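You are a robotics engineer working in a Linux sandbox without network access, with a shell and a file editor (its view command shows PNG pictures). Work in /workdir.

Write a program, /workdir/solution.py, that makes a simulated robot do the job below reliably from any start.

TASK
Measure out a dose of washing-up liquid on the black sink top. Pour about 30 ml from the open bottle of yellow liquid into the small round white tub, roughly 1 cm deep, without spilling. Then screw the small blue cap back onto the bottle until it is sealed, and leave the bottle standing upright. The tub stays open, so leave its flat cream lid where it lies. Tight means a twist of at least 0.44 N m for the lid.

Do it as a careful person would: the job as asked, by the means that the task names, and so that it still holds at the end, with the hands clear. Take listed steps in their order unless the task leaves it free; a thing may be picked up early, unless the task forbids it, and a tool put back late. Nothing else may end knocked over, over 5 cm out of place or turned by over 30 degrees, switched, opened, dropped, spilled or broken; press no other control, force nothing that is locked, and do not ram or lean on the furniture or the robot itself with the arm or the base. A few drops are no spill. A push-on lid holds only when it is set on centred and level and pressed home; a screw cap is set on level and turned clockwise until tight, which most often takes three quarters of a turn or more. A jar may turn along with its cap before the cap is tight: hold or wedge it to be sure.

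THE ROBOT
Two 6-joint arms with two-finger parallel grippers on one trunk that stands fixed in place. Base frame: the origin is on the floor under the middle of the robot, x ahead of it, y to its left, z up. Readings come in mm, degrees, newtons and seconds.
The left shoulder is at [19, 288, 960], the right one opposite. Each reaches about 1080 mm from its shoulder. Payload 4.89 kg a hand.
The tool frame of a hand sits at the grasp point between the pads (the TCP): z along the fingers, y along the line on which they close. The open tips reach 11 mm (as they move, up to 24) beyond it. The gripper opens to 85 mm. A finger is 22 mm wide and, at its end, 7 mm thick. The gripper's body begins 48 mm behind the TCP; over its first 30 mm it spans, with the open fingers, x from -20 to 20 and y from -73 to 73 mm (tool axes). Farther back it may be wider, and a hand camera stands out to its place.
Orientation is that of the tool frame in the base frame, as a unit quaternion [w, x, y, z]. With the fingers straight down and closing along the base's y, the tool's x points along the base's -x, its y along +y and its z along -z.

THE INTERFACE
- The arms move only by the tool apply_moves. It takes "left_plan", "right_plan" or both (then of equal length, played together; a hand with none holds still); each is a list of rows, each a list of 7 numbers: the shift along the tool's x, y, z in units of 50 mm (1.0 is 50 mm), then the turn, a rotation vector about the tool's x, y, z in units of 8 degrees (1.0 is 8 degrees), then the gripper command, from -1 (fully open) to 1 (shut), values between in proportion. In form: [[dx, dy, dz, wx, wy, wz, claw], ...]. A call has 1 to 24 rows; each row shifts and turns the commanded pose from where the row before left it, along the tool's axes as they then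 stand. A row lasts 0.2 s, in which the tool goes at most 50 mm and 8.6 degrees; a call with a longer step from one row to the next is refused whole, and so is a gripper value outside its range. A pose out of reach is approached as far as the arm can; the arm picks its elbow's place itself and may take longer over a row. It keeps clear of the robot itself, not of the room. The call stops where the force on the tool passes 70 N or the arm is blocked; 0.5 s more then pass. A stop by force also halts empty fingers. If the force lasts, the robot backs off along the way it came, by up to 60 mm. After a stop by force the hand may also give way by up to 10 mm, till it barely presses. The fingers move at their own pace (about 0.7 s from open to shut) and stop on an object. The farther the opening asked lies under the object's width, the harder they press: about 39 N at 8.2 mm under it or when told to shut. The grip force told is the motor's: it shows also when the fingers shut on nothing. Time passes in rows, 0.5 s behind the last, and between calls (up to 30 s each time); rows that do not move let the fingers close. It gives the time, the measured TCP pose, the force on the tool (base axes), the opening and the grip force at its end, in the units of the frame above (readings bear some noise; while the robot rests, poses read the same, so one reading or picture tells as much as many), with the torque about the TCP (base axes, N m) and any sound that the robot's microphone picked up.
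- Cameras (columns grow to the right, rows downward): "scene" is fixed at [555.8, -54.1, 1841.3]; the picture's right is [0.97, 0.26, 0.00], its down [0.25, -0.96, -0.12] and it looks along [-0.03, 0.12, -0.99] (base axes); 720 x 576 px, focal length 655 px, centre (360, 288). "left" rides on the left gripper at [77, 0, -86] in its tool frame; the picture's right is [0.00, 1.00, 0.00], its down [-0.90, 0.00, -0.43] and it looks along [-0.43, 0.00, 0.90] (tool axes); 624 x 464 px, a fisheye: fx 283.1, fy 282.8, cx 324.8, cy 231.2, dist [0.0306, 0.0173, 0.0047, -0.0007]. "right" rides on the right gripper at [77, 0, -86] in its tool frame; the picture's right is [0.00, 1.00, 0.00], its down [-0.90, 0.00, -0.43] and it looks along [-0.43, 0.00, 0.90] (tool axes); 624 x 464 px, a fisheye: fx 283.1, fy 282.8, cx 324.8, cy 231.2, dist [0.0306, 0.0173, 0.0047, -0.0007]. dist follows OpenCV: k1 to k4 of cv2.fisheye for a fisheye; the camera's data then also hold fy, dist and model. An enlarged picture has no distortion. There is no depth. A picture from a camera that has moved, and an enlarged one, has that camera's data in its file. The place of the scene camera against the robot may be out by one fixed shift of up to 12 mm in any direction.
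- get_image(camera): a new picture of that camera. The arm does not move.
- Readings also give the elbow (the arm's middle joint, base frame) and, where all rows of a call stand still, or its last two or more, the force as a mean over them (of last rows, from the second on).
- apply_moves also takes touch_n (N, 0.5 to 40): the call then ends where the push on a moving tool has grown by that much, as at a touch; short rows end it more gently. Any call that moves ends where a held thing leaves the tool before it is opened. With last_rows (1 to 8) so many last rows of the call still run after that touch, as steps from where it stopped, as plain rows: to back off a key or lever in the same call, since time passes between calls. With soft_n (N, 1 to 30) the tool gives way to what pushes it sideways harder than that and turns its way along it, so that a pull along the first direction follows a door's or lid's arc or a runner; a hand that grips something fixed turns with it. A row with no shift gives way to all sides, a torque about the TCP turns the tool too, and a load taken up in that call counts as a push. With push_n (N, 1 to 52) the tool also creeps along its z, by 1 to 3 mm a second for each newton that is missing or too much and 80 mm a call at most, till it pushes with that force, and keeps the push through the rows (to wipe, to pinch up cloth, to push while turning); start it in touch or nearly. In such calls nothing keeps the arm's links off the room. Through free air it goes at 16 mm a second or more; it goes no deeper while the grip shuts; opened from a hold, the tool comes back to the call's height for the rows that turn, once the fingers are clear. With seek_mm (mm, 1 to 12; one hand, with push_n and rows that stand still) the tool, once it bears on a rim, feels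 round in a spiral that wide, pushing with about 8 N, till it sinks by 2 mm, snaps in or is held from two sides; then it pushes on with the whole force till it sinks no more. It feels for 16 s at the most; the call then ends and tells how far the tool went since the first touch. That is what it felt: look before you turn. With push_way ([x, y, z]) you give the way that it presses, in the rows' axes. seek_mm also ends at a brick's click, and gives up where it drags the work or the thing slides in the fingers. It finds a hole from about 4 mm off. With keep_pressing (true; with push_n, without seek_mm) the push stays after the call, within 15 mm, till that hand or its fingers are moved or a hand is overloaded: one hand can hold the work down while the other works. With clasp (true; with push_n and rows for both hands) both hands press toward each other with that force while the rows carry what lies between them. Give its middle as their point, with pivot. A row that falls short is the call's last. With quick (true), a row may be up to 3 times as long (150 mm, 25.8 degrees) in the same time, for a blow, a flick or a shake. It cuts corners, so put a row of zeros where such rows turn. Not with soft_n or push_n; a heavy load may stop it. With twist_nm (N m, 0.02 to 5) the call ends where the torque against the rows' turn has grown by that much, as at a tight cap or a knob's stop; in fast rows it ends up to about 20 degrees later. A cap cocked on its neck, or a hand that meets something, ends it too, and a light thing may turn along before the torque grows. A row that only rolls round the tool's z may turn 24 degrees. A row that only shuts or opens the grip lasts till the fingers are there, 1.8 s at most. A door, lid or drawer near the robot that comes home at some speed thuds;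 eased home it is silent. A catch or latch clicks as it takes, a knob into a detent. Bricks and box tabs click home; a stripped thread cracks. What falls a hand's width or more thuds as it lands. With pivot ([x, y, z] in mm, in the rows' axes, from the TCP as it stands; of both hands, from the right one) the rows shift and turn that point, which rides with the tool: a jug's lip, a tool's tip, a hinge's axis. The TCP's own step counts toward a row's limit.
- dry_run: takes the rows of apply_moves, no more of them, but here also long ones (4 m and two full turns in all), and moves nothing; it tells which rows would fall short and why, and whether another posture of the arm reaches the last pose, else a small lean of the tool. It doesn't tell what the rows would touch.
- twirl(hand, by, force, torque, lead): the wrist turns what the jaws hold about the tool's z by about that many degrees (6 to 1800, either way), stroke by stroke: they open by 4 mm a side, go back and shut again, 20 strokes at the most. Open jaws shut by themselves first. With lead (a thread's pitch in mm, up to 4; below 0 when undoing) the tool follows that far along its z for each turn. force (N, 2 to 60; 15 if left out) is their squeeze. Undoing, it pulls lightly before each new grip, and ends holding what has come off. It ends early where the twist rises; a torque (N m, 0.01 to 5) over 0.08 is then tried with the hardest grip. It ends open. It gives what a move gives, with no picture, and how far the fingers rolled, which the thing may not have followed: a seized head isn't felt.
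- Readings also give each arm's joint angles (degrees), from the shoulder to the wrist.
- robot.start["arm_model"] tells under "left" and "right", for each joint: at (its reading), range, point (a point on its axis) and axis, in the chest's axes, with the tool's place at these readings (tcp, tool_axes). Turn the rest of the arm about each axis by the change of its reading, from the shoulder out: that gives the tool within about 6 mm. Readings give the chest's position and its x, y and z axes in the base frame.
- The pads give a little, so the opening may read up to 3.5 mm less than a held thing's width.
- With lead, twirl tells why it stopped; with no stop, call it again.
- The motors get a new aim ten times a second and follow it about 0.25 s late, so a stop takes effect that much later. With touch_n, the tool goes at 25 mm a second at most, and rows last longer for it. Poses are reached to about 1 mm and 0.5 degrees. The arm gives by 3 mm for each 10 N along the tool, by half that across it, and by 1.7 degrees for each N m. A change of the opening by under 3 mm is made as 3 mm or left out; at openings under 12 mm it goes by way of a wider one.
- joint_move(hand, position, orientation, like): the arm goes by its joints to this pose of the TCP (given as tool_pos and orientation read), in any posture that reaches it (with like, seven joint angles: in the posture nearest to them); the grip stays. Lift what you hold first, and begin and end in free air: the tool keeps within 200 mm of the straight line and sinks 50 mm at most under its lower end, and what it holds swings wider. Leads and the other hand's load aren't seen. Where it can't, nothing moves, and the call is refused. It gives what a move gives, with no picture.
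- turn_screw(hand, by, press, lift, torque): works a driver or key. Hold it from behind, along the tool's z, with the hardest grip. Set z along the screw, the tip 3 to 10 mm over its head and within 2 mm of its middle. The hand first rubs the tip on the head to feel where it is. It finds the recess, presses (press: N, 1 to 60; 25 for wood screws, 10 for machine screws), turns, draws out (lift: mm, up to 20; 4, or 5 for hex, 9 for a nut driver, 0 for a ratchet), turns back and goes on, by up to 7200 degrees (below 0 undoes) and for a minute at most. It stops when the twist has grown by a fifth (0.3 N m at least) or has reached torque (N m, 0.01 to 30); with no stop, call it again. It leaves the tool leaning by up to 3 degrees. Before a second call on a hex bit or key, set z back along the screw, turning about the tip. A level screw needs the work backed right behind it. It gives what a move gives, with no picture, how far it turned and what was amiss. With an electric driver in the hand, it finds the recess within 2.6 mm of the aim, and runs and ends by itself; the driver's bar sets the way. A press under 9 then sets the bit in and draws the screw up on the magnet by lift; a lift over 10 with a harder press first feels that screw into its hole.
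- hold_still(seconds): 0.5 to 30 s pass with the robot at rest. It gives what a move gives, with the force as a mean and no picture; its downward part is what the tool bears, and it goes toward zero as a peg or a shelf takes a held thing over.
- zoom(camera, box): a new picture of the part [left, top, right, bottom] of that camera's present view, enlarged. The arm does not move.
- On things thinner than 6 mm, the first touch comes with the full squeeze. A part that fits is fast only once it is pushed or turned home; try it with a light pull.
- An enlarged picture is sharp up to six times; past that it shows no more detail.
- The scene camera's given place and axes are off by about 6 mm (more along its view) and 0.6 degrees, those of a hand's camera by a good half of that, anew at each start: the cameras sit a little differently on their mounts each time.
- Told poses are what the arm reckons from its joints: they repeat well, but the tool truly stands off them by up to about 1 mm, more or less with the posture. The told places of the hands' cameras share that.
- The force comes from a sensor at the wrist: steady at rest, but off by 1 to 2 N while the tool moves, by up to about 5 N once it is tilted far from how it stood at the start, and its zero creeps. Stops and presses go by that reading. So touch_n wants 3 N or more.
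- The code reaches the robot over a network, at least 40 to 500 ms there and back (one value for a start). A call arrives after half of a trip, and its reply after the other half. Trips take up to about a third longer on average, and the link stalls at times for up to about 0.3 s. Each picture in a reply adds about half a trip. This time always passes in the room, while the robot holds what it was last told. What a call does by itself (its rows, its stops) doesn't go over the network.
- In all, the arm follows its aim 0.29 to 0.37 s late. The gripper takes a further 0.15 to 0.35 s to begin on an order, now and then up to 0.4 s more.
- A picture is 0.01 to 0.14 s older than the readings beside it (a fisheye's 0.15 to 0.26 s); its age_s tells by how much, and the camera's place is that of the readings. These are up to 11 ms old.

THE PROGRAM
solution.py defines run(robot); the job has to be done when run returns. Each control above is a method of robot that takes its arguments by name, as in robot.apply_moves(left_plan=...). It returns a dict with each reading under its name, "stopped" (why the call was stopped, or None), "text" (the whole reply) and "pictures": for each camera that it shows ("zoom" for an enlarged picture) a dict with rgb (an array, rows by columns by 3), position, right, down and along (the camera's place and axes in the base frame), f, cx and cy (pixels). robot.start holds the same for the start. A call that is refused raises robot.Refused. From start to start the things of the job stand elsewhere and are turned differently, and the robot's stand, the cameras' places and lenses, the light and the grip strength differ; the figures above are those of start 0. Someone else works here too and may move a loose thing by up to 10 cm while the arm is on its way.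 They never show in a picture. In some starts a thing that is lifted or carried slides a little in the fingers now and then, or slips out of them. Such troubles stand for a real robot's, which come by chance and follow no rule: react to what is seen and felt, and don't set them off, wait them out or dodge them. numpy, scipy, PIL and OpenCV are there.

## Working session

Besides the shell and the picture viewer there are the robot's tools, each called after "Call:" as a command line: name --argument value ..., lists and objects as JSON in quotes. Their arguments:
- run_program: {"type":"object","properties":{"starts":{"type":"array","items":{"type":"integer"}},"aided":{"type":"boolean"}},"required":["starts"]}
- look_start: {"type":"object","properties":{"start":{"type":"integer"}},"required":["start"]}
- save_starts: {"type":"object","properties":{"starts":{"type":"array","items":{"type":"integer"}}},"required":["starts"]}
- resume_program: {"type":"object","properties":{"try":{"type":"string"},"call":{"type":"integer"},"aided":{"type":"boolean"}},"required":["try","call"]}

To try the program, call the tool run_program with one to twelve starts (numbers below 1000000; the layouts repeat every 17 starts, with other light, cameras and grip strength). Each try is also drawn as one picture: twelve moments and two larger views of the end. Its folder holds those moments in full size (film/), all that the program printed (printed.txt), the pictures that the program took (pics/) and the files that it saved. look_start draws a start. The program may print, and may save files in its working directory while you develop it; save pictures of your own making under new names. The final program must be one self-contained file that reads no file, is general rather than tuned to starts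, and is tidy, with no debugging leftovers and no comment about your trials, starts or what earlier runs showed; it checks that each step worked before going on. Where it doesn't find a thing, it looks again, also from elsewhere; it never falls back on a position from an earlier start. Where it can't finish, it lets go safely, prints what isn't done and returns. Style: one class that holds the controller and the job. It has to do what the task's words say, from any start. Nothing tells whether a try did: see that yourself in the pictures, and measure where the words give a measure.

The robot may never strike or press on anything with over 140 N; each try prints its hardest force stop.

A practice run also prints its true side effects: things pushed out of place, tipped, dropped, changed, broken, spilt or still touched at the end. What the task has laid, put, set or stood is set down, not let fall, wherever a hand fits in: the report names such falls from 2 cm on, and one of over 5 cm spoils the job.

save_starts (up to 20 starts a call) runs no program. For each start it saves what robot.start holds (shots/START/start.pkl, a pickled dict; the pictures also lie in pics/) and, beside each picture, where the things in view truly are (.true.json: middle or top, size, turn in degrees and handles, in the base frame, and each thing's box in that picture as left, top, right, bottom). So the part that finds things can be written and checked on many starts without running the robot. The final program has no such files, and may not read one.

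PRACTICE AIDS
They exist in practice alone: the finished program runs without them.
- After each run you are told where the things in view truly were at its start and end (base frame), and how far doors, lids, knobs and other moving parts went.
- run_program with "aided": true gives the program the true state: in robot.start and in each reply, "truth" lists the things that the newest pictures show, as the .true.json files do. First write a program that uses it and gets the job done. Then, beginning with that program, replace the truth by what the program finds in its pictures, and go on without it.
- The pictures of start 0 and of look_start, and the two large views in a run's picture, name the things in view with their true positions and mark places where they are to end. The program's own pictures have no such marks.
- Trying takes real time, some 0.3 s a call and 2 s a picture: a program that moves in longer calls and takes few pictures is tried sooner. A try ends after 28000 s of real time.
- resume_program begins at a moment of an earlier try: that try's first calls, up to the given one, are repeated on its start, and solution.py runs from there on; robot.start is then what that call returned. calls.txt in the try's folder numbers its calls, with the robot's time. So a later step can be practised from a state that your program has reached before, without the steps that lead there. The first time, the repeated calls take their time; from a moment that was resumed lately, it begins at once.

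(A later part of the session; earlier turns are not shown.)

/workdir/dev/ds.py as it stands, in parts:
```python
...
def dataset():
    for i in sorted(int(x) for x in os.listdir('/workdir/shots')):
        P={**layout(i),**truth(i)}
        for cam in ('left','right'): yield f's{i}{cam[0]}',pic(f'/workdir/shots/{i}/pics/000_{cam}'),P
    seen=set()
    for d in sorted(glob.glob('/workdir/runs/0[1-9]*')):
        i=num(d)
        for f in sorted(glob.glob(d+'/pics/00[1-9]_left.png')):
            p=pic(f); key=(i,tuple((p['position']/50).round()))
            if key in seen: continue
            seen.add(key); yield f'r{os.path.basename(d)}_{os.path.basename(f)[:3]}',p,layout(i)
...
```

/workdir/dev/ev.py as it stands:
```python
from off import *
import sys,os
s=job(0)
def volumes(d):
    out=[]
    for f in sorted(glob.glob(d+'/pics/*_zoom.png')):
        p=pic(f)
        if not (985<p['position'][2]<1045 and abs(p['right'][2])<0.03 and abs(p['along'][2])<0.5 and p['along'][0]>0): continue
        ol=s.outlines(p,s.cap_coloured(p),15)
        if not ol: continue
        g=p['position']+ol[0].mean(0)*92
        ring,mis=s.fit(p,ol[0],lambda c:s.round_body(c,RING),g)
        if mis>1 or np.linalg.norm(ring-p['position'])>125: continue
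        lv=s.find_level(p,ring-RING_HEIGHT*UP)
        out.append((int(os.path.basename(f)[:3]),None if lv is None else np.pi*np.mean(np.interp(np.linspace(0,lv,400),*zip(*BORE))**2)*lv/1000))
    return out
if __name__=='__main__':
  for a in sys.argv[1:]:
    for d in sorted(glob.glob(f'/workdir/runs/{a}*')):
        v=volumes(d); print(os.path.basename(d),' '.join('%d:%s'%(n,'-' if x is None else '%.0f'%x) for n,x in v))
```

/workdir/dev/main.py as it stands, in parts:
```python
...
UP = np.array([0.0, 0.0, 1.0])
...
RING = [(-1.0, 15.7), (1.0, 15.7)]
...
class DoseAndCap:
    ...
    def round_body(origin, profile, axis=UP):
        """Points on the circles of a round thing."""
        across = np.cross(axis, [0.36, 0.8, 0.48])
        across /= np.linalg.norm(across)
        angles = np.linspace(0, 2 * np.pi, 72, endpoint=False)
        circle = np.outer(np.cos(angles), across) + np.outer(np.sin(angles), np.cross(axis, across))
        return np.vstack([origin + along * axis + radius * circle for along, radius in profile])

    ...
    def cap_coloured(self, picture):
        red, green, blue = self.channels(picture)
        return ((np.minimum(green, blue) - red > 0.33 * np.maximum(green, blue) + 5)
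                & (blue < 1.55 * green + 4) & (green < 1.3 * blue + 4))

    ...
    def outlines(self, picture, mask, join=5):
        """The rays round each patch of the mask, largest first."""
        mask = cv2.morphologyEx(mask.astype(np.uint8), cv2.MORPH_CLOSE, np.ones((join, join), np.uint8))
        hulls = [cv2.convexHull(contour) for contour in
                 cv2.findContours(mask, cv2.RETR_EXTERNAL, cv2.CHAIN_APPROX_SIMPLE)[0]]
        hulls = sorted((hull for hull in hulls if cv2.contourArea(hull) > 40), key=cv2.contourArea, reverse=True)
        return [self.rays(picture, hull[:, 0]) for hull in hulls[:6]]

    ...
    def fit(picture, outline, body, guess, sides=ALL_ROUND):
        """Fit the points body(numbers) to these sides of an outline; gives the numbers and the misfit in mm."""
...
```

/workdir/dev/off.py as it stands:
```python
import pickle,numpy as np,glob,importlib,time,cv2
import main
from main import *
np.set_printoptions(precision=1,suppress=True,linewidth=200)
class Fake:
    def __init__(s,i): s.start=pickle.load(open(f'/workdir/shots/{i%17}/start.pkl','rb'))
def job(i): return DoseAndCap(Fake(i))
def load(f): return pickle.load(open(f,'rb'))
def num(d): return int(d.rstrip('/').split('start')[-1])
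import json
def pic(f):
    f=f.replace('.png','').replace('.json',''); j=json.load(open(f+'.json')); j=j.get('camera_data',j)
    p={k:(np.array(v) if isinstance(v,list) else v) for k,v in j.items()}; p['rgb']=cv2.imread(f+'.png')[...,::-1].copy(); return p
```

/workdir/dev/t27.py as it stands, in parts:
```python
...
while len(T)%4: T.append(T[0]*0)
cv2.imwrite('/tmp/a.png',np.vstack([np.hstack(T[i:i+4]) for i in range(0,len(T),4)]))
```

Call:
run_program --starts '[118,109,110,111,112,113,114,115]'

```text
start 118: the program ran to its end; ended at 219 s after 116 calls; force stops 0; side effects: none; picture: runs/031_start118/film.png
truly, at the start (base frame, mm): detergent bottle middle [606.0, 82.0, 934.0], turned 153.0 degrees; food tub middle [466.0, -69.0, 844.0], turned -126.0 degrees; air fryer timer dial middle [698.0, 347.0, 1066.0], turned to 0.0 degrees (shut 0.0, open 270.0); silicone spoon middle [500.0, 448.0, 965.0], turned -90.0 degrees; air fryer temperature dial middle [698.0, 437.0, 1066.0], turned to 0.0 degrees (shut 0.0, open 270.0); silicone spoon middle [547.0, 495.0, 965.0], turned 0.0 degrees; silicone spoon middle [453.0, 495.0, 966.0], turned 180.0 degrees; squashed roll of baking paper middle [780.0, 440.0, 1176.0], turned -90.0 degrees; lid middle [520.0, 220.0, 838.0], turned -90.0 degrees; silicone spoon middle [500.0, 541.0, 961.0], turned 89.0 degrees; utensil pot middle [500.0, 495.0, 898.0], turned -90.0 degrees; air fryer basket middle [754.0, 392.0, 922.0], slid to 0.0 (shut 0.0, open 145.0); white cloth middle [495.0, 649.0, 1264.0], its own corners [[398.0, 654.0, 955.0], [592.0, 645.0, 947.0], [603.0, 666.0, 1160.0], [396.0, 656.0, 1156.0]], 3% lying open
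truly, at the end (base frame, mm): detergent bottle middle [579.0, 10.0, 934.0], turned 170.0 degrees; food tub middle [466.0, -69.0, 844.0], turned -126.0 degrees; lid middle [579.0, 10.0, 1033.0], turned -7.0 degrees; silicone spoon middle [500.0, 448.0, 965.0], turned -90.0 degrees; silicone spoon middle [453.0, 495.0, 966.0], turned 180.0 degrees; lid middle [720.0, 0.0, 835.0], turned -90.0 degrees; air fryer timer dial middle [698.0, 347.0, 1066.0], turned to 0.0 degrees (shut 0.0, open 270.0); silicone spoon middle [547.0, 495.0, 965.0], turned 0.0 degrees; white cloth middle [495.0, 649.0, 1264.0], its own corners [[398.0, 654.0, 955.0], [592.0, 645.0, 947.0], [603.0, 666.0, 1160.0], [396.0, 656.0, 1156.0]], 3% lying open; soap dispenser pump middle [870.0, 29.0, 988.0], slid to -0.0 (shut 0.0, open 13.0); air fryer temperature dial middle [698.0, 437.0, 1066.0], turned to 0.0 degrees (shut 0.0, open 270.0); silicone spoon middle [500.0, 541.0, 961.0], turned 89.0 degrees; kitchen tap lever middle [850.0, -219.0, 1029.0], turned to 0.0 degrees (shut 0.0, open 90.0); utensil pot middle [500.0, 495.0, 898.0], turned -90.0 degrees; squashed roll of baking paper middle [780.0, 440.0, 1176.0], turned -90.0 degrees; soap dispenser middle [870.0, 19.0, 898.0], turned -90.0 degrees
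truly, parts that move: air fryer timer dial turns from 0 (shut) to 270 (open) degrees: 0 at the start, 0 to 0 on the way, 0 at the end; air fryer temperature dial turns from 0 (shut) to 270 (open) degrees: 0 at the start, 0 to 0 on the way, 0 at the end; air fryer basket slides from 0 (shut) to 145 (open) mm: 0 at the start, 0 to 0 on the way, 0 at the end; soap dispenser pump slides from 0 (shut) to 13 (open) mm: -0 at the start, -0 to -0 on the way, -0 at the end; kitchen tap lever turns from 0 (shut) to 90 (open) degrees: 0 at the start, 0 to 0 on the way, 0 at the end
Poured about 29 ml into the tub.
The dose is in the tub, and the closed bottle stands upright.
survey('bottle', 'tub') V298.0 hd0 w-4.6 w-5.3 w5.3 w14.6 w20.2 w28.8 regrip#71 cap([519.9 220.2 838. ],[0. 0. 1.]) seatTrue h15.8 screwTrue h12.7 h12.6
real 819

start 109: the program ran to its end; ended at 179 s after 100 calls; force stops 0; side effects: none; picture: runs/031_start109/film.png
truly, at the start (base frame, mm): detergent bottle middle [537.0, -36.0, 934.0], turned -179.0 degrees; food tub middle [548.0, -192.0, 844.0], turned 58.0 degrees; air fryer timer dial middle [748.0, 297.0, 1066.0], turned to 0.0 degrees (shut 0.0, open 270.0); silicone spoon middle [550.0, 398.0, 965.0], turned -90.0 degrees; silicone spoon middle [503.0, 445.0, 966.0], turned 180.0 degrees; lid middle [570.0, 170.0, 838.0], turned -90.0 degrees; air fryer temperature dial middle [748.0, 387.0, 1066.0], turned to 0.0 degrees (shut 0.0, open 270.0); silicone spoon middle [597.0, 445.0, 965.0], turned 0.0 degrees; kitchen tap lever middle [900.0, -269.0, 1029.0], turned to 0.0 degrees (shut 0.0, open 90.0)
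truly, at the end (base frame, mm): detergent bottle middle [642.0, -44.0, 934.0], turned -176.0 degrees; food tub middle [548.0, -192.0, 844.0], turned 58.0 degrees; lid middle [642.0, -44.0, 1034.0], turned 8.0 degrees; silicone spoon middle [503.0, 445.0, 966.0], turned 180.0 degrees; silicone spoon middle [550.0, 398.0, 965.0], turned -90.0 degrees; lid middle [770.0, -50.0, 835.0], turned -90.0 degrees; white cloth middle [545.0, 599.0, 1264.0], its own corners [[448.0, 604.0, 955.0], [642.0, 595.0, 947.0], [653.0, 615.0, 1160.0], [446.0, 605.0, 1156.0]], 3% lying open; silicone spoon middle [597.0, 445.0, 965.0], turned 0.0 degrees; silicone spoon middle [550.0, 490.0, 961.0], turned 89.0 degrees; soap dispenser pump middle [934.0, -80.0, 988.0], slid to -0.0 (shut 0.0, open 13.0); kitchen tap lever middle [900.0, -269.0, 1029.0], turned to 0.0 degrees (shut 0.0, open 90.0); air fryer timer dial middle [748.0, 297.0, 1066.0], turned to 0.0 degrees (shut 0.0, open 270.0); air fryer temperature dial middle [748.0, 387.0, 1066.0], turned to 0.0 degrees (shut 0.0, open 270.0); utensil pot middle [550.0, 445.0, 898.0], turned -90.0 degrees; soap dispenser middle [934.0, -90.0, 898.0], turned -90.0 degrees; squashed roll of baking paper middle [830.0, 390.0, 1176.0], turned -90.0 degrees
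truly, parts that move: air fryer timer dial turns from 0 (shut) to 270 (open) degrees: 0 at the start, 0 to 0 on the way, 0 at the end; air fryer temperature dial turns from 0 (shut) to 270 (open) degrees: 0 at the start, 0 to 0 on the way, 0 at the end; kitchen tap lever turns from 0 (shut) to 90 (open) degrees: 0 at the start, 0 to 0 on the way, 0 at the end; soap dispenser pump slides from 0 (shut) to 13 (open) mm: -0 at the start, -0 to -0 on the way, -0 at the end; air fryer basket slides from 0 (shut) to 145 (open) mm: 0 at the start, 0 to 0 on the way, 0 at the end
Poured about 34 ml into the tub.
The dose is in the tub, and the closed bottle stands upright.
survey('bottle', 'tub') V395.9 hd0 w-9.6 w6.7 w18.1 w33.7 regrip#55 cap([569.9 170.2 838. ],[0. 0. 1.]) seatTrue h15.3 screwTrue h12.2 h12.3
real 797

start 110: the program ran to its end; ended at 226 s after 121 calls; force stops 0; side effects: none; picture: runs/031_start110/film.png
truly, at the start (base frame, mm): detergent bottle middle [681.0, 90.0, 934.0], turned -128.0 degrees; food tub middle [531.0, -165.0, 844.0], turned 47.0 degrees; silicone spoon middle [550.0, 398.0, 965.0], turned -90.0 degrees; air fryer timer dial middle [748.0, 297.0, 1066.0], turned to 0.0 degrees (shut 0.0, open 270.0); silicone spoon middle [503.0, 445.0, 966.0], turned 180.0 degrees; silicone spoon middle [597.0, 445.0, 965.0], turned 0.0 degrees; air fryer temperature dial middle [748.0, 387.0, 1066.0], turned to 0.0 degrees (shut 0.0, open 270.0); lid middle [570.0, 170.0, 838.0], turned -90.0 degrees; kitchen tap lever middle [900.0, -269.0, 1029.0], turned to 0.0 degrees (shut 0.0, open 90.0); silicone spoon middle [550.0, 490.0, 961.0], turned 89.0 degrees; white cloth middle [545.0, 599.0, 1264.0], its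 own corners [[448.0, 604.0, 955.0], [642.0, 595.0, 947.0], [653.0, 615.0, 1160.0], [446.0, 605.0, 1156.0]], 3% lying open; utensil pot middle [550.0, 445.0, 898.0], turned -90.0 degrees; squashed roll of baking paper middle [830.0, 390.0, 1176.0], turned -90.0 degrees; lid middle [770.0, -50.0, 835.0], turned -90.0 degrees; soap dispenser pump middle [920.0, -113.0, 988.0], slid to -0.0 (shut 0.0, open 13.0)
truly, at the end (base frame, mm): detergent bottle middle [655.0, -39.0, 934.0], turned -125.0 degrees; food tub middle [531.0, -165.0, 844.0], turned 47.0 degrees; lid middle [655.0, -39.0, 1033.0], turned 0.0 degrees; silicone spoon middle [503.0, 445.0, 966.0], turned 180.0 degrees; silicone spoon middle [550.0, 398.0, 965.0], turned -90.0 degrees; lid middle [770.0, -50.0, 835.0], turned -90.0 degrees; white cloth middle [545.0, 599.0, 1264.0], its own corners [[448.0, 604.0, 955.0], [642.0, 595.0, 947.0], [653.0, 615.0, 1160.0], [446.0, 605.0, 1156.0]], 3% lying open; soap dispenser pump middle [920.0, -113.0, 988.0], slid to -0.0 (shut 0.0, open 13.0); silicone spoon middle [597.0, 445.0, 965.0], turned 0.0 degrees; silicone spoon middle [550.0, 490.0, 961.0], turned 89.0 degrees; kitchen tap lever middle [900.0, -269.0, 1029.0], turned to 0.0 degrees (shut 0.0, open 90.0); air fryer timer dial middle [748.0, 297.0, 1066.0], turned to 0.0 degrees (shut 0.0, open 270.0); air fryer temperature dial middle [748.0, 387.0, 1066.0], turned to 0.0 degrees (shut 0.0, open 270.0); soap dispenser middle [920.0, -123.0, 898.0], turned -90.0 degrees; utensil pot middle [550.0, 445.0, 898.0], turned -90.0 degrees; squashed roll of baking paper middle [830.0, 390.0, 1176.0], turned -90.0 degrees
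truly, parts that move: air fryer timer dial turns from 0 (shut) to 270 (open) degrees: 0 at the start, 0 to 0 on the way, 0 at the end; air fryer temperature dial turns from 0 (shut) to 270 (open) degrees: 0 at the start, 0 to 0 on the way, 0 at the end; kitchen tap lever turns from 0 (shut) to 90 (open) degrees: 0 at the start, 0 to 0 on the way, 0 at the end; soap dispenser pump slides from 0 (shut) to 13 (open) mm: -0 at the start, -0 to -0 on the way, -0 at the end; air fryer basket slides from 0 (shut) to 145 (open) mm: 0 at the start, 0 to 0 on the way, 0 at the end
Poured about 34 ml into the tub.
The dose is in the tub, and the closed bottle stands upright.
survey('bottle', 'tub') V299.9 hd0 regrip#27 w-6.7 w-3.9 w12.4 w19.5 w24.5 w34.4 regrip#80 cap([570.8 169.4 838. ],[0. 0. 1.]) seatTrue h15.4 screwTrue h12.5 h12.3
real 840

start 111: the program ran to its end; ended at 309 s after 145 calls; force stops 0; side effects: none; picture: runs/031_start111/film.png
truly, at the start (base frame, mm): detergent bottle middle [751.0, 106.0, 934.0], turned 69.0 degrees; food tub middle [612.0, -66.0, 844.0], turned -160.0 degrees; silicone spoon middle [500.0, 448.0, 965.0], turned -90.0 degrees; air fryer timer dial middle [698.0, 347.0, 1066.0], turned to 0.0 degrees (shut 0.0, open 270.0); silicone spoon middle [453.0, 495.0, 966.0], turned 180.0 degrees; air fryer temperature dial middle [698.0, 437.0, 1066.0], turned to 0.0 degrees (shut 0.0, open 270.0); silicone spoon middle [547.0, 495.0, 965.0], turned 0.0 degrees; silicone spoon middle [500.0, 540.0, 961.0], turned 89.0 degrees; squashed roll of baking paper middle [780.0, 440.0, 1176.0], turned -90.0 degrees; white cloth middle [495.0, 649.0, 1264.0], its own corners [[398.0, 654.0, 955.0], [592.0, 645.0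, 947.0], [604.0, 666.0, 1160.0], [396.0, 655.0, 1156.0]], 3% lying open; utensil pot middle [500.0, 495.0, 898.0], turned -90.0 degrees; kitchen tap lever middle [850.0, -219.0, 1029.0], turned to 0.0 degrees (shut 0.0, open 90.0); lid middle [520.0, 220.0, 838.0], turned -90.0 degrees; air fryer basket middle [754.0, 392.0, 922.0], slid to 0.0 (shut 0.0, open 145.0); lid middle [720.0, 0.0, 835.0], turned -90.0 degrees
truly, at the end (base frame, mm): detergent bottle middle [564.0, 12.0, 934.0], turned 83.0 degrees; food tub middle [612.0, -66.0, 844.0], turned -160.0 degrees; lid middle [564.0, 12.0, 1034.0], turned 6.0 degrees; silicone spoon middle [500.0, 448.0, 965.0], turned -90.0 degrees; silicone spoon middle [453.0, 495.0, 966.0], turned 180.0 degrees; air fryer timer dial middle [698.0, 347.0, 1066.0], turned to 0.0 degrees (shut 0.0, open 270.0); lid middle [720.0, 0.0, 835.0], turned -90.0 degrees; silicone spoon middle [547.0, 495.0, 965.0], turned 0.0 degrees; white cloth middle [495.0, 649.0, 1264.0], its own corners [[398.0, 654.0, 955.0], [592.0, 645.0, 947.0], [604.0, 666.0, 1160.0], [396.0, 655.0, 1156.0]], 3% lying open; air fryer temperature dial middle [698.0, 437.0, 1066.0], turned to 0.0 degrees (shut 0.0, open 270.0); silicone spoon middle [500.0, 540.0, 961.0], turned 89.0 degrees; soap dispenser pump middle [870.0, 29.0, 988.0], slid to -0.0 (shut 0.0, open 13.0); kitchen tap lever middle [850.0, -219.0, 1029.0], turned to 0.0 degrees (shut 0.0, open 90.0); utensil pot middle [500.0, 495.0, 898.0], turned -90.0 degrees; squashed roll of baking paper middle [780.0, 440.0, 1176.0], turned -90.0 degrees; soap dispenser middle [870.0, 19.0, 898.0], turned -90.0 degrees
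truly, parts that move: air fryer timer dial turns from 0 (shut) to 270 (open) degrees: 0 at the start, 0 to 0 on the way, 0 at the end; air fryer temperature dial turns from 0 (shut) to 270 (open) degrees: 0 at the start, 0 to 0 on the way, 0 at the end; kitchen tap lever turns from 0 (shut) to 90 (open) degrees: 0 at the start, 0 to 0 on the way, 0 at the end; air fryer basket slides from 0 (shut) to 145 (open) mm: 0 at the start, 0 to 0 on the way, 0 at the end; soap dispenser pump slides from 0 (shut) to 13 (open) mm: -0 at the start, -0 to -0 on the way, -0 at the end
Poured about 37 ml into the tub.
The dose is in the tub, and the closed bottle stands upright.
survey('bottle', 'tub') V297.4 hd20 w-6.0 w-4.6 w10.3 w16.7 w25.2 w37.3 regrip#71 cap([520.7 220.6 838. ],[0. 0. 1.]) seatFalse cap([519.6 221. 838. ],[0. 0. 1.]) seatTrue(seek) h15.7 screwTrue h12.6 h12.4
real 1040

start 112: the program ran to its end; ended at 175 s after 103 calls; force stops 0; side effects: none; picture: runs/031_start112/film.png
truly, at the start (base frame, mm): detergent bottle middle [674.0, 32.0, 934.0], turned 73.0 degrees; food tub middle [575.0, -173.0, 844.0], turned 50.0 degrees; silicone spoon middle [550.0, 398.0, 965.0], turned -90.0 degrees; air fryer timer dial middle [748.0, 297.0, 1066.0], turned to 0.0 degrees (shut 0.0, open 270.0); silicone spoon middle [503.0, 445.0, 966.0], turned 180.0 degrees; air fryer temperature dial middle [748.0, 387.0, 1066.0], turned to 0.0 degrees (shut 0.0, open 270.0); silicone spoon middle [597.0, 445.0, 965.0], turned 0.0 degrees; silicone spoon middle [550.0, 490.0, 961.0], turned 89.0 degrees; white cloth middle [545.0, 599.0, 1264.0], its own corners [[448.0, 604.0, 955.0], [642.0, 595.0, 947.0], [653.0, 615.0, 1160.0], [446.0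, 605.0, 1156.0]], 3% lying open; squashed roll of baking paper middle [830.0, 390.0, 1176.0], turned -90.0 degrees; utensil pot middle [550.0, 445.0, 898.0], turned -90.0 degrees; lid middle [570.0, 170.0, 838.0], turned -90.0 degrees; air fryer basket middle [804.0, 342.0, 922.0], slid to 0.0 (shut 0.0, open 145.0)
truly, at the end (base frame, mm): detergent bottle middle [641.0, -36.0, 934.0], turned 85.0 degrees; food tub middle [575.0, -173.0, 844.0], turned 50.0 degrees; lid middle [641.0, -36.0, 1034.0], turned 12.0 degrees; silicone spoon middle [503.0, 445.0, 966.0], turned 180.0 degrees; silicone spoon middle [550.0, 398.0, 965.0], turned -90.0 degrees; lid middle [770.0, -50.0, 835.0], turned -90.0 degrees; white cloth middle [545.0, 599.0, 1264.0], its own corners [[448.0, 604.0, 955.0], [642.0, 595.0, 947.0], [653.0, 615.0, 1160.0], [446.0, 605.0, 1156.0]], 3% lying open; soap dispenser pump middle [920.0, -35.0, 988.0], slid to -0.0 (shut 0.0, open 13.0); silicone spoon middle [597.0, 445.0, 965.0], turned 0.0 degrees; silicone spoon middle [550.0, 490.0, 961.0], turned 89.0 degrees; kitchen tap lever middle [900.0, -269.0, 1029.0], turned to 0.0 degrees (shut 0.0, open 90.0); air fryer timer dial middle [748.0, 297.0, 1066.0], turned to 0.0 degrees (shut 0.0, open 270.0); air fryer temperature dial middle [748.0, 387.0, 1066.0], turned to 0.0 degrees (shut 0.0, open 270.0); utensil pot middle [550.0, 445.0, 898.0], turned -90.0 degrees; soap dispenser middle [920.0, -45.0, 898.0], turned -90.0 degrees; squashed roll of baking paper middle [830.0, 390.0, 1176.0], turned -90.0 degrees
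truly, parts that move: air fryer timer dial turns from 0 (shut) to 270 (open) degrees: 0 at the start, 0 to 0 on the way, 0 at the end; air fryer temperature dial turns from 0 (shut) to 270 (open) degrees: 0 at the start, 0 to 0 on the way, 0 at the end; air fryer basket slides from 0 (shut) to 145 (open) mm: 0 at the start, 0 to 0 on the way, 0 at the end; kitchen tap lever turns from 0 (shut) to 90 (open) degrees: 0 at the start, 0 to 0 on the way, 0 at the end; soap dispenser pump slides from 0 (shut) to 13 (open) mm: -0 at the start, -0 to -0 on the way, -0 at the end
Poured about 31 ml into the tub.
The dose is in the tub, and the closed bottle stands upright.
survey('bottle', 'tub') V392.7 hd10 w-8.2 w8.9 w26.6 w30.9 regrip#59 cap([570.8 169.8 838. ],[0. 0. 1.]) seatTrue h15.4 screwTrue h12.4 h12.7
real 716

start 113: the program ran to its end; ended at 274 s after 111 calls; force stops 0; side effects: none; picture: runs/031_start113/film.png
truly, at the start (base frame, mm): detergent bottle middle [659.0, 57.0, 934.0], turned -169.0 degrees; food tub middle [573.0, -57.0, 844.0], turned 35.0 degrees; silicone spoon middle [600.0, 398.0, 965.0], turned -90.0 degrees; air fryer timer dial middle [798.0, 297.0, 1066.0], turned to 0.0 degrees (shut 0.0, open 270.0); silicone spoon middle [553.0, 445.0, 966.0], turned 180.0 degrees; silicone spoon middle [647.0, 445.0, 965.0], turned 0.0 degrees; air fryer temperature dial middle [798.0, 387.0, 1066.0], turned to 0.0 degrees (shut 0.0, open 270.0); silicone spoon middle [600.0, 490.0, 961.0], turned 89.0 degrees; lid middle [620.0, 170.0, 838.0], turned -90.0 degrees; utensil pot middle [600.0, 445.0, 898.0], turned -90.0 degrees; squashed roll of baking paper middle [880.0, 390.0, 1176.0], turned -90.0 degrees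; white cloth middle [595.0, 599.0, 1264.0], its own corners [[498.0, 604.0, 955.0], [692.0, 595.0, 947.0], [703.0, 615.0, 1160.0], [496.0, 605.0, 1156.0]], 3% lying open; air fryer basket middle [854.0, 342.0, 922.0], slid to 0.0 (shut 0.0, open 145.0)
truly, at the end (base frame, mm): detergent bottle middle [687.0, -37.0, 934.0], turned -156.0 degrees; food tub middle [573.0, -57.0, 844.0], turned 35.0 degrees; lid middle [687.0, -37.0, 1034.0], turned 10.0 degrees; silicone spoon middle [553.0, 445.0, 966.0], turned 180.0 degrees; lid middle [820.0, -50.0, 835.0], turned -90.0 degrees; silicone spoon middle [600.0, 398.0, 965.0], turned -90.0 degrees; white cloth middle [595.0, 599.0, 1264.0], its own corners [[498.0, 604.0, 955.0], [692.0, 595.0, 947.0], [703.0, 615.0, 1160.0], [496.0, 605.0, 1156.0]], 3% lying open; soap dispenser pump middle [970.0, -50.0, 988.0], slid to -0.0 (shut 0.0, open 13.0); kitchen tap lever middle [950.0, -269.0, 1029.0], turned to 0.0 degrees (shut 0.0, open 90.0); silicone spoon middle [600.0, 490.0, 961.0], turned 89.0 degrees; silicone spoon middle [647.0, 445.0, 965.0], turned 0.0 degrees; soap dispenser middle [970.0, -60.0, 898.0], turned -90.0 degrees; air fryer timer dial middle [798.0, 297.0, 1066.0], turned to 0.0 degrees (shut 0.0, open 270.0); utensil pot middle [600.0, 445.0, 898.0], turned -90.0 degrees; air fryer temperature dial middle [798.0, 387.0, 1066.0], turned to 0.0 degrees (shut 0.0, open 270.0)
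truly, parts that move: air fryer timer dial turns from 0 (shut) to 270 (open) degrees: 0 at the start, 0 to 0 on the way, 0 at the end; air fryer temperature dial turns from 0 (shut) to 270 (open) degrees: 0 at the start, 0 to 0 on the way, 0 at the end; air fryer basket slides from 0 (shut) to 145 (open) mm: 0 at the start, 0 to 0 on the way, 0 at the end; soap dispenser pump slides from 0 (shut) to 13 (open) mm: -0 at the start, -0 to -0 on the way, -0 at the end; kitchen tap lever turns from 0 (shut) to 90 (open) degrees: 0 at the start, 0 to 0 on the way, 0 at the end
Poured about 32 ml into the tub.
The dose is in the tub, and the closed bottle stands upright.
survey('bottle', 'tub') V354.7 hd0 w-7.5 w-6.0 w10.3 w15.3 w23.1 w31.6 regrip#71 cap([620.2 169.5 838. ],[0. 0. 1.]) seatTrue h15.4 screwTrue h12.6 h12.5
real 914

start 114: the program ran to its end; ended at 810 s after 433 calls; force stops 0; side effects: none; picture: runs/031_start114/film.png
truly, at the start (base frame, mm): detergent bottle middle [670.0, 69.0, 934.0], turned 161.0 degrees; food tub middle [656.0, -98.0, 844.0], turned 45.0 degrees; silicone spoon middle [600.0, 398.0, 965.0], turned -90.0 degrees; silicone spoon middle [553.0, 445.0, 966.0], turned 180.0 degrees; white cloth middle [595.0, 599.0, 1264.0], its own corners [[498.0, 604.0, 955.0], [692.0, 595.0, 947.0], [703.0, 616.0, 1160.0], [496.0, 606.0, 1156.0]], 3% lying open; silicone spoon middle [647.0, 445.0, 965.0], turned 0.0 degrees; air fryer timer dial middle [798.0, 297.0, 1066.0], turned to 0.0 degrees (shut 0.0, open 270.0); silicone spoon middle [600.0, 491.0, 961.0], turned 89.0 degrees; air fryer temperature dial middle [798.0, 387.0, 1066.0], turned to 0.0 degrees (shut 0.0, open 270.0); utensil pot middle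 [600.0, 445.0, 898.0], turned -90.0 degrees; lid middle [620.0, 170.0, 838.0], turned -90.0 degrees
truly, at the end (base frame, mm): detergent bottle middle [686.0, 8.0, 934.0], turned 176.0 degrees; food tub middle [656.0, -98.0, 844.0], turned 45.0 degrees; lid middle [588.0, 135.0, 838.0], turned -79.0 degrees; lid middle [820.0, -50.0, 835.0], turned -90.0 degrees; soap dispenser pump middle [943.0, -80.0, 988.0], slid to -0.0 (shut 0.0, open 13.0); soap dispenser middle [943.0, -90.0, 898.0], turned -90.0 degrees; silicone spoon middle [553.0, 445.0, 966.0], turned 180.0 degrees; silicone spoon middle [600.0, 398.0, 965.0], turned -90.0 degrees; white cloth middle [595.0, 599.0, 1264.0], its own corners [[498.0, 604.0, 955.0], [692.0, 595.0, 947.0], [703.0, 616.0, 1160.0], [496.0, 606.0, 1156.0]], 3% lying open; silicone spoon middle [600.0, 491.0, 961.0], turned 89.0 degrees; silicone spoon middle [647.0, 445.0, 965.0], turned 0.0 degrees; sponge middle [951.0, -240.0, 850.0]; air fryer timer dial middle [798.0, 297.0, 1066.0], turned to 0.0 degrees (shut 0.0, open 270.0); plastic tray middle [951.0, -280.0, 841.0], turned -90.0 degrees; utensil pot middle [600.0, 445.0, 898.0], turned -90.0 degrees; air fryer basket middle [854.0, 342.0, 922.0], slid to 0.0 (shut 0.0, open 145.0)
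truly, parts that move: air fryer timer dial turns from 0 (shut) to 270 (open) degrees: 0 at the start, 0 to 0 on the way, 0 at the end; air fryer temperature dial turns from 0 (shut) to 270 (open) degrees: 0 at the start, 0 to 0 on the way, 0 at the end; soap dispenser pump slides from 0 (shut) to 13 (open) mm: -0 at the start, -0 to -0 on the way, -0 at the end; air fryer basket slides from 0 (shut) to 145 (open) mm: 0 at the start, 0 to 0 on the way, 0 at the end
Poured about 29 ml into the tub.
Not done: screw the cap on; leave the bottle standing, because the cap could not be screwed tight.
survey('bottle', 'tub') V300.5 hd20 w-6.7 w-5.3 w-1.1 w10.3 w19.5 w29.5 regrip#69 regrip#76 regrip#86 cap([621.7 163. 838. ],[0. 0. 1.]) seatFalse cap([618.9 158.9 838. ],[0. 0. 1.]) seatFalse cap([615. 155.5 838. ],[0. 0. 1.]) seatFalse cap([610.3 152.5 838. ],[0. 0. 1.]) seatFalse cap([607.9 148.9 838. ],[0. 0. 1.]) seatFalse cap([605.4 145.3 838. ],[0. 0. 1.]) seatFalse cap([601. 142. 838.],[0. 0. 1.]) seatFalse cap([599.1 139. 838. ],[0. 0. 1.]) seatFalse cap([595.2 134.9 838. ],[0. 0. 1.]) seatFalse cap([591.7 131.9 838. ],[0. 0. 1.]) seatFalse cap([590. 127.9 838. ],[0. 0. 1.]) nopick cap([589.6 127.9 838. ],[0. 0. 1.]) nopick cap([589.3 127.8 838. ],[0. 0. 1.]) nopick cap([589.5 127.9 838. ],[0. 0. 1.]) nopick cap([589.4 127.8 838. ],[0. 0. 1.]) nopick cap([589.7 127.6 838. ],[0. 0. 1.]) nopick
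real 2255

start 115: the program ran to its end; ended at 204 s after 117 calls; force stops 0; side effects: none; picture: runs/031_start115/film.png
truly, at the start (base frame, mm): detergent bottle middle [655.0, 154.0, 934.0], turned 176.0 degrees; food tub middle [637.0, -171.0, 844.0], turned 17.0 degrees; white cloth middle [545.0, 599.0, 1264.0], its own corners [[448.0, 604.0, 955.0], [642.0, 595.0, 947.0], [653.0, 616.0, 1160.0], [446.0, 606.0, 1156.0]], 3% lying open; silicone spoon middle [550.0, 398.0, 965.0], turned -90.0 degrees; silicone spoon middle [503.0, 445.0, 966.0], turned 180.0 degrees; silicone spoon middle [597.0, 445.0, 965.0], turned 0.0 degrees; air fryer timer dial middle [748.0, 297.0, 1066.0], turned to 0.0 degrees (shut 0.0, open 270.0); air fryer temperature dial middle [748.0, 387.0, 1066.0], turned to 0.0 degrees (shut 0.0, open 270.0); silicone spoon middle [550.0, 491.0, 961.0], turned 89.0 degrees; squashed roll of baking paper middle [830.0, 390.0, 1176.0], turned -90.0 degrees; utensil pot middle [550.0, 445.0, 898.0], turned -90.0 degrees
truly, at the end (base frame, mm): detergent bottle middle [632.0, -41.0, 934.0], turned -179.0 degrees; food tub middle [637.0, -171.0, 844.0], turned 17.0 degrees; lid middle [632.0, -41.0, 1034.0], turned 3.0 degrees; silicone spoon middle [503.0, 445.0, 966.0], turned 180.0 degrees; silicone spoon middle [550.0, 398.0, 965.0], turned -90.0 degrees; lid middle [770.0, -50.0, 835.0], turned -90.0 degrees; white cloth middle [545.0, 599.0, 1264.0], its own corners [[448.0, 604.0, 955.0], [642.0, 595.0, 947.0], [653.0, 616.0, 1160.0], [446.0, 606.0, 1156.0]], 3% lying open; silicone spoon middle [597.0, 445.0, 965.0], turned 0.0 degrees; silicone spoon middle [550.0, 491.0, 961.0], turned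 89.0 degrees; soap dispenser pump middle [920.0, -137.0, 988.0], slid to -0.0 (shut 0.0, open 13.0); kitchen tap lever middle [900.0, -269.0, 1029.0], turned to 0.0 degrees (shut 0.0, open 90.0); air fryer timer dial middle [748.0, 297.0, 1066.0], turned to 0.0 degrees (shut 0.0, open 270.0); air fryer temperature dial middle [748.0, 387.0, 1066.0], turned to 0.0 degrees (shut 0.0, open 270.0); utensil pot middle [550.0, 445.0, 898.0], turned -90.0 degrees; soap dispenser middle [920.0, -147.0, 898.0], turned -90.0 degrees; squashed roll of baking paper middle [830.0, 390.0, 1176.0], turned -90.0 degrees
truly, parts that move: air fryer timer dial turns from 0 (shut) to 270 (open) degrees: 0 at the start, 0 to 0 on the way, 0 at the end; air fryer temperature dial turns from 0 (shut) to 270 (open) degrees: 0 at the start, 0 to 0 on the way, 0 at the end; kitchen tap lever turns from 0 (shut) to 90 (open) degrees: 0 at the start, 0 to 0 on the way, 0 at the end; air fryer basket slides from 0 (shut) to 145 (open) mm: 0 at the start, 0 to 0 on the way, 0 at the end; soap dispenser pump slides from 0 (shut) to 13 (open) mm: -0 at the start, -0 to -0 on the way, -0 at the end
Poured about 29 ml into the tub.
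The dose is in the tub, and the closed bottle stands upright.
survey('bottle', 'tub') V376.1 hd20 w-7.5 w8.9 w16.0 w23.8 w28.8 regrip#73 cap([570.1 170.2 838. ],[0. 0. 1.]) seatTrue h15.5 screwTrue h12.3 h12.4
real 806
```

```bash
cd /workdir/dev; python ev.py 031; for i in 114 111; do d=../runs/031_start$i; python -c "
import pickle,numpy as np
n,d,e=pickle.load(open('$d/ck_neck.pkl','rb'));print(n,d['ring'],d['camera_error'],d['held'])"; ls $d/pics | grep png | tr '\n' ' ' | cut -c1-900; echo; done; sed -n 86,112p ../runs/031_start114/calls.txt | cut -c1-150
```

```text
031_start109 15:396 19:396 23:396 26:397 58:359 61:359 64:359 68:359
031_start110 15:300 19:300 23:300 26:315 28:304 32:300 34:300 36:299 39:299 87:265 90:268 92:268 96:265 99:265
031_start111 16:297 20:297 24:297 27:297 29:297 32:297 81:259 83:259 87:260 90:260
031_start112 15:393 19:393 23:393 26:393 28:392 60:359 63:361 65:361 69:360 72:360
031_start113 17:355 21:355 25:355 28:356 30:355 79:323 81:323 83:323 87:323 90:323
031_start114 15:302 19:300 23:300 26:302 74:- 77:- 79:280 82:269 86:268 88:- 90:270 94:268 96:269 98:268 102:267 105:268
031_start115 16:376 20:376 32:376 35:376 37:376 39:376 80:347 82:347 86:346 89:346
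031_start118 16:298 20:299 24:298 26:297 29:296 77:265 80:267 82:267 86:264 89:265
92 [6.83904411e+02 2.71395014e-01 1.02100000e+03] {'left': array([-4.4628662 , -8.19184278,  2.58727288]), 'right': array([-1.96218622,  0.61432762,  0.        ])} [85.5         0.         -6.17717043]
000_left.png 000_right.png 000_scene.png 004_left.png 011_zoom.png 013_zoom.png 015_zoom.png 019_zoom.png 020_zoom.png 023_zoom.png 026_zoom.png 028_zoom.png 029_right.png 037_zoom.png 038_right.png 045_zoom.png 046_right.png 053_zoom.png 054_right.png 061_zoom.png 062_right.png 069_zoom.png 070_right.png 074_zoom.png 077_zoom.png 079_zoom.png 082_zoom.png 086_zoom.png 088_zoom.png 090_zoom.png 094_zoom.png 096_zoom.png 098_zoom.png 102_zoom.png 105_zoom.png 109_zoom.png 112_zoom.png 116_zoom.png 127_zoom.png 146_zoom.png 158_zoom.png 176_zoom.png 187_zoom.png 205_zoom.png 216_zoom.png 234_zoom.png 245_zoom.png 262_zoom.png 273_zoom.png 290_zoom.png 312_zoom.png 328_zoom.png 349_zoom.png 366_zoom.png 380_zoom.png 397_zoom.png 407_zoom.png 423_zoom.png 427_zoom.png 432_zoom.png 437_zoom.png 442_zoom.png 446_zoom.png 451_zoom.png 455_zoom.png 460_zoom.png 465_zoom.png 470_zoom.png 474_zoom

77 [ 564.13079916   12.16781435 1021.        ] {'left': array([-0.09995522, -3.02484419,  4.9091272 ]), 'right': array([ 4.97891237, -0.50317501,  0.        ])} [85.7274753   0.         -5.92709642]
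000_left.png 000_right.png 000_scene.png 005_left.png 011_zoom.png 014_zoom.png 016_zoom.png 020_zoom.png 021_zoom.png 024_zoom.png 027_zoom.png 029_zoom.png 032_zoom.png 034_zoom.png 035_right.png 043_zoom.png 044_right.png 051_zoom.png 052_right.png 059_zoom.png 060_right.png 067_zoom.png 068_right.png 075_zoom.png 076_right.png 081_zoom.png 083_zoom.png 087_zoom.png 090_zoom.png 094_zoom.png 097_zoom.png 101_zoom.png 114_zoom.png 132_zoom.png 145_zoom.png 159_zoom.png 167_zoom.png 172_zoom.png 

86 137.5 s zoom
87 137.7 s dry_run
88 141.8 s apply_moves
89 141.8 s zoom
90 142.0 s dry_run
91 146.1 s apply_moves
92 146.2 s zoom
93 146.3 s dry_run
94 150.4 s apply_moves
95 150.5 s zoom
96 150.9 s dry_run
97 151.0 s dry_run
98 151.4 s dry_run
99 151.5 s dry_run
100 151.6 s dry_run
101 151.8 s dry_run
102 151.9 s dry_run
103 152.0 s dry_run
104 152.1 s dry_run
105 157.0 s apply_moves
106 157.1 s zoom
107 158.6 s apply_moves
108 160.3 s apply_moves
109 165.8 s apply_moves
110 167.9 s apply_moves
111 169.3 s apply_moves
112 171.0 s apply_moves
```

```bash
cd /workdir/dev; cat > t30.py <<'E'
from ds import *
T=[]
for d in sorted(glob.glob('../runs/028*')+glob.glob('../runs/03[01]*')):
    if not os.path.exists(d+'/ck_neck.pkl'): continue
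    n,D,e=load(d+'/ck_neck.pkl'); s=job(0)
    Z=[]
    for f in sorted(glob.glob(d+'/pics/*_zoom.png')):
        p=pic(f)
        if p['position'][2]>1150 and p['along'][2]<-0.8 and abs(np.linalg.norm((p['position']-D['ring'])[:2])-77)<25 and p['position'][2]<1175: Z.append(p)
        if len(Z)==2: break
    out=[]
    for p in Z:
        m=s.cap_coloured(p); o=s.outlines(p,m,15)
        x,mf=s.fit(p,o[0],lambda q:s.round_body(q,RING),D['ring']); out.append('%s mf%.2f'%(x-D['ring'],mf))
        im=p['rgb'].copy(); cs=cv2.findContours(m.astype(np.uint8),cv2.RETR_LIST,cv2.CHAIN_APPROX_NONE)[0]; cv2.drawContours(im,cs,-1,(255,0,0),1)
        t=cv2.resize(im,(320,320))[...,::-1].copy(); cv2.putText(t,d[-3:],(2,14),0,0.5,(0,255,0))
        if d[-3:] in('114','111','112','118'): T.append(t)
    print(d[-3:],D['ring'],D['camera_error']['left'],out)
cv2.imwrite('/tmp/a.png',np.vstack([np.hstack(T[i:i+4]) for i in range(0,len(T),4)]))
E
python t30.py
```

```text
102 [ 646.1   10.8 1021. ] [ 2.1 -1.9 -1.5] ['[ 0.9  2.7 -1.5] mf0.09', '[ 2.8 -0.4 -1.5] mf0.11']
103 [ 694.1  -38.6 1021. ] [ 1.2 -0.3 -3.8] ['[ 0.9  0.9 -3.8] mf0.10', '[ 1.  -0.7 -3.9] mf0.12']
104 [ 640.4  -40.3 1021. ] [-1.1 -0.2  3.1] ['[-1.  -0.4  3. ] mf0.11', '[-0.6  0.9  3.2] mf0.12']
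105 [ 639.8  -25.6 1021. ] [-0.2 -0.6  2.7] ['[-0.5  0.4  2.7] mf0.12', '[0.3 0.6 2.8] mf0.13']
106 [ 635.3  -44.1 1021. ] [-5.1  0.7  3.3] ['[-4.1 -3.2  3.3] mf0.11', '[-3.8  3.5  3.2] mf0.12']
107 [ 641.6   10.2 1021. ] [-3.6 -2.6 -4.3] ['[-4.4  0.4 -4.2] mf0.14', '[-0.3  4.4 -4.4] mf0.13']
108 [ 688.9  -44.  1021. ] [-2.2  1.2  5.3] ['[-1.3 -2.1  5. ] mf0.10', '[-2.3  0.9  5.6] mf0.13']
109 [ 642.   -43.7 1021. ] [ 3.6 -0.8 -4.2] ['[ 2.7  2.5 -4.1] mf0.09', '[ 3.  -2.2 -4.3] mf0.12']
110 [ 655.4  -39.  1021. ] [ 3.5 -0.3 -7.9] ['[ 2.9  2.  -7.5] mf0.21', '[ 2.4 -2.5 -8.2] mf0.11']
111 [ 564.1   12.2 1021. ] [-0.1 -3.   4.9] ['[-1.6  2.6  4.8] mf0.13', '[2.2 2.  5. ] mf0.14']
112 [ 641.7  -35.9 1021. ] [-0.4 -1.2  2.8] ['[-0.9  0.9  3. ] mf0.10', '[0.7 1.1 2.6] mf0.11']
113 [ 686.9  -38.  1021. ] [-0.2  0.6  0.1] ['[ 0.1 -0.6  0.2] mf0.12', '[-0.6 -0.2  0.1] mf0.13']
114 [ 683.9    0.3 1021. ] [-4.5 -8.2  2.6] ['[-7.9  4.8 10.6] mf1.50', '[ 3.4  8.7 -5.4] mf0.14']
115 [ 632.9  -39.8 1021. ] [-4.6 -0.2  8.9] ['[-4.1 -2.2  8.7] mf0.10', '[-2.8  3.7  9. ] mf0.12']
118 [ 579.1   10.4 1021. ] [-1.7 -0.2  0.9] ['[-1.6 -0.7  0.7] mf0.10', '[-0.9  1.4  1.1] mf0.15']
```

View /tmp/a.png

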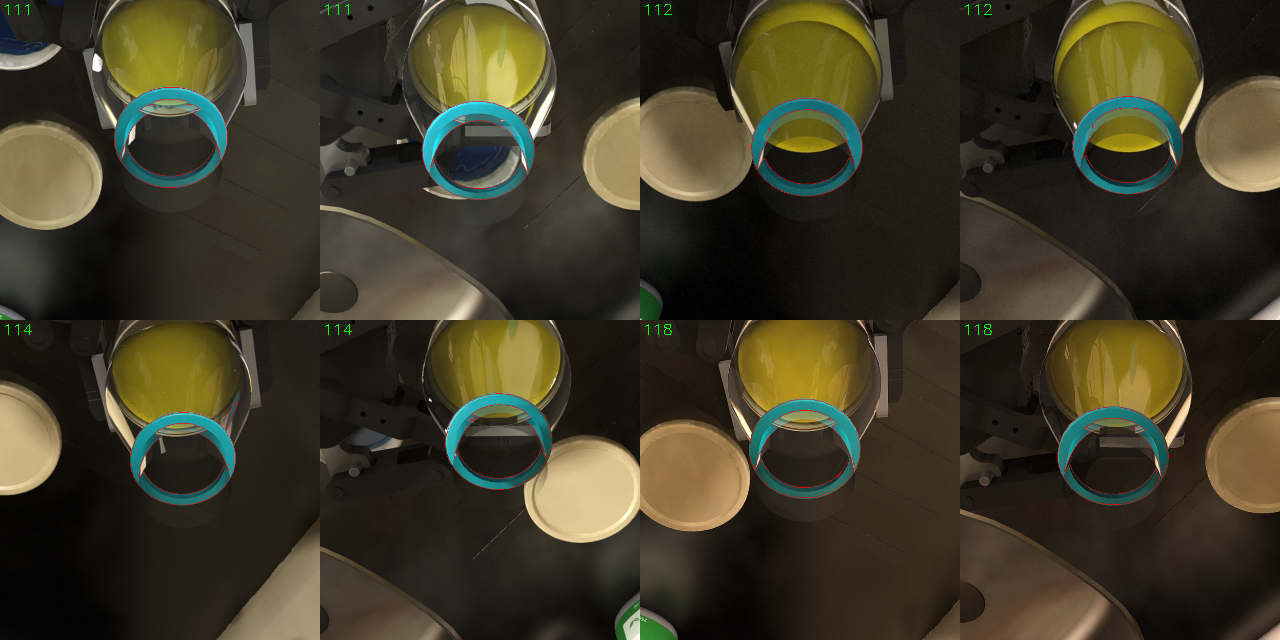

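```bash
cd /workdir/dev; cat > t31.py <<'E'
from ds import *
s=job(0); R=[]
for d in sorted(glob.glob('../runs/02[0-9]*')+glob.glob('../runs/03[01]*')):
    for f in sorted(glob.glob(d+'/pics/*_zoom.png')):
        p=pic(f)
        if p['along'][2]<-0.8 and p['position'][2]<1100: continue
        o=s.outlines(p,s.cap_coloured(p),15)
        if not o: R.append((f,9,None,None,None)); continue
        ray=o[0].mean(0); ang=np.arccos((o[0]@ray/np.linalg.norm(ray)).min()); g=p['position']+ray*16/ang
        left=p['along'][2]<-0.8
        # bottle axis from the camera's roll
        c=np.cross(p['right'],p['along']); axis=UP if left else -0.9*p['down']-0.43*p['along']
        axis=axis/np.linalg.norm(axis)
        x,mf=s.fit(p,o[0],lambda q:s.round_body(q,RING,axis),g)
        R.append((f,mf,x,axis,left))
pickle.dump(R,open('t31.pkl','wb'))
for left in (True,False):
    M=np.array([r[1] for r in R if r[4]==left]); print(left,len(M),np.histogram(M,[0,.15,.2,.3,.5,.8,1.2,2,100])[0])
print(sum(r[4] is None for r in R),p['rgb'].shape)
T=[]
for f,mf,x,axis,left in R:
    if not left and mf>0.45:
        p=pic(f); m=s.cap_coloured(p); im=p['rgb'].copy(); cv2.drawContours(im,cv2.findContours(m.astype(np.uint8),cv2.RETR_LIST,cv2.CHAIN_APPROX_NONE)[0],-1,(255,0,0),2)
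        t=cv2.resize(im,(160,160),interpolation=cv2.INTER_AREA)[...,::-1].copy(); cv2.putText(t,f.split('/')[2].replace('start','')+'_'+f[-12:-9]+' %.1f'%mf,(2,12),0,0.4,(0,255,0)); T.append(t)
print(len(T)); T=T[::max(1,len(T)//48+ (len(T)%48>0))]
while len(T)%8: T.append(T[0]*0)
cv2.imwrite('/tmp/a.png',np.vstack([np.hstack(T[i:i+8]) for i in range(0,len(T),8)]))
E
time python t31.py
```

```text
True 125 [40 15  1  0  0 59 10  0]
False 461 [  5  89 266  29   0   3   1  68]
25 (624, 624, 3)
102
real	0m16.661s
user	0m14.268s
sys	0m2.439s
```

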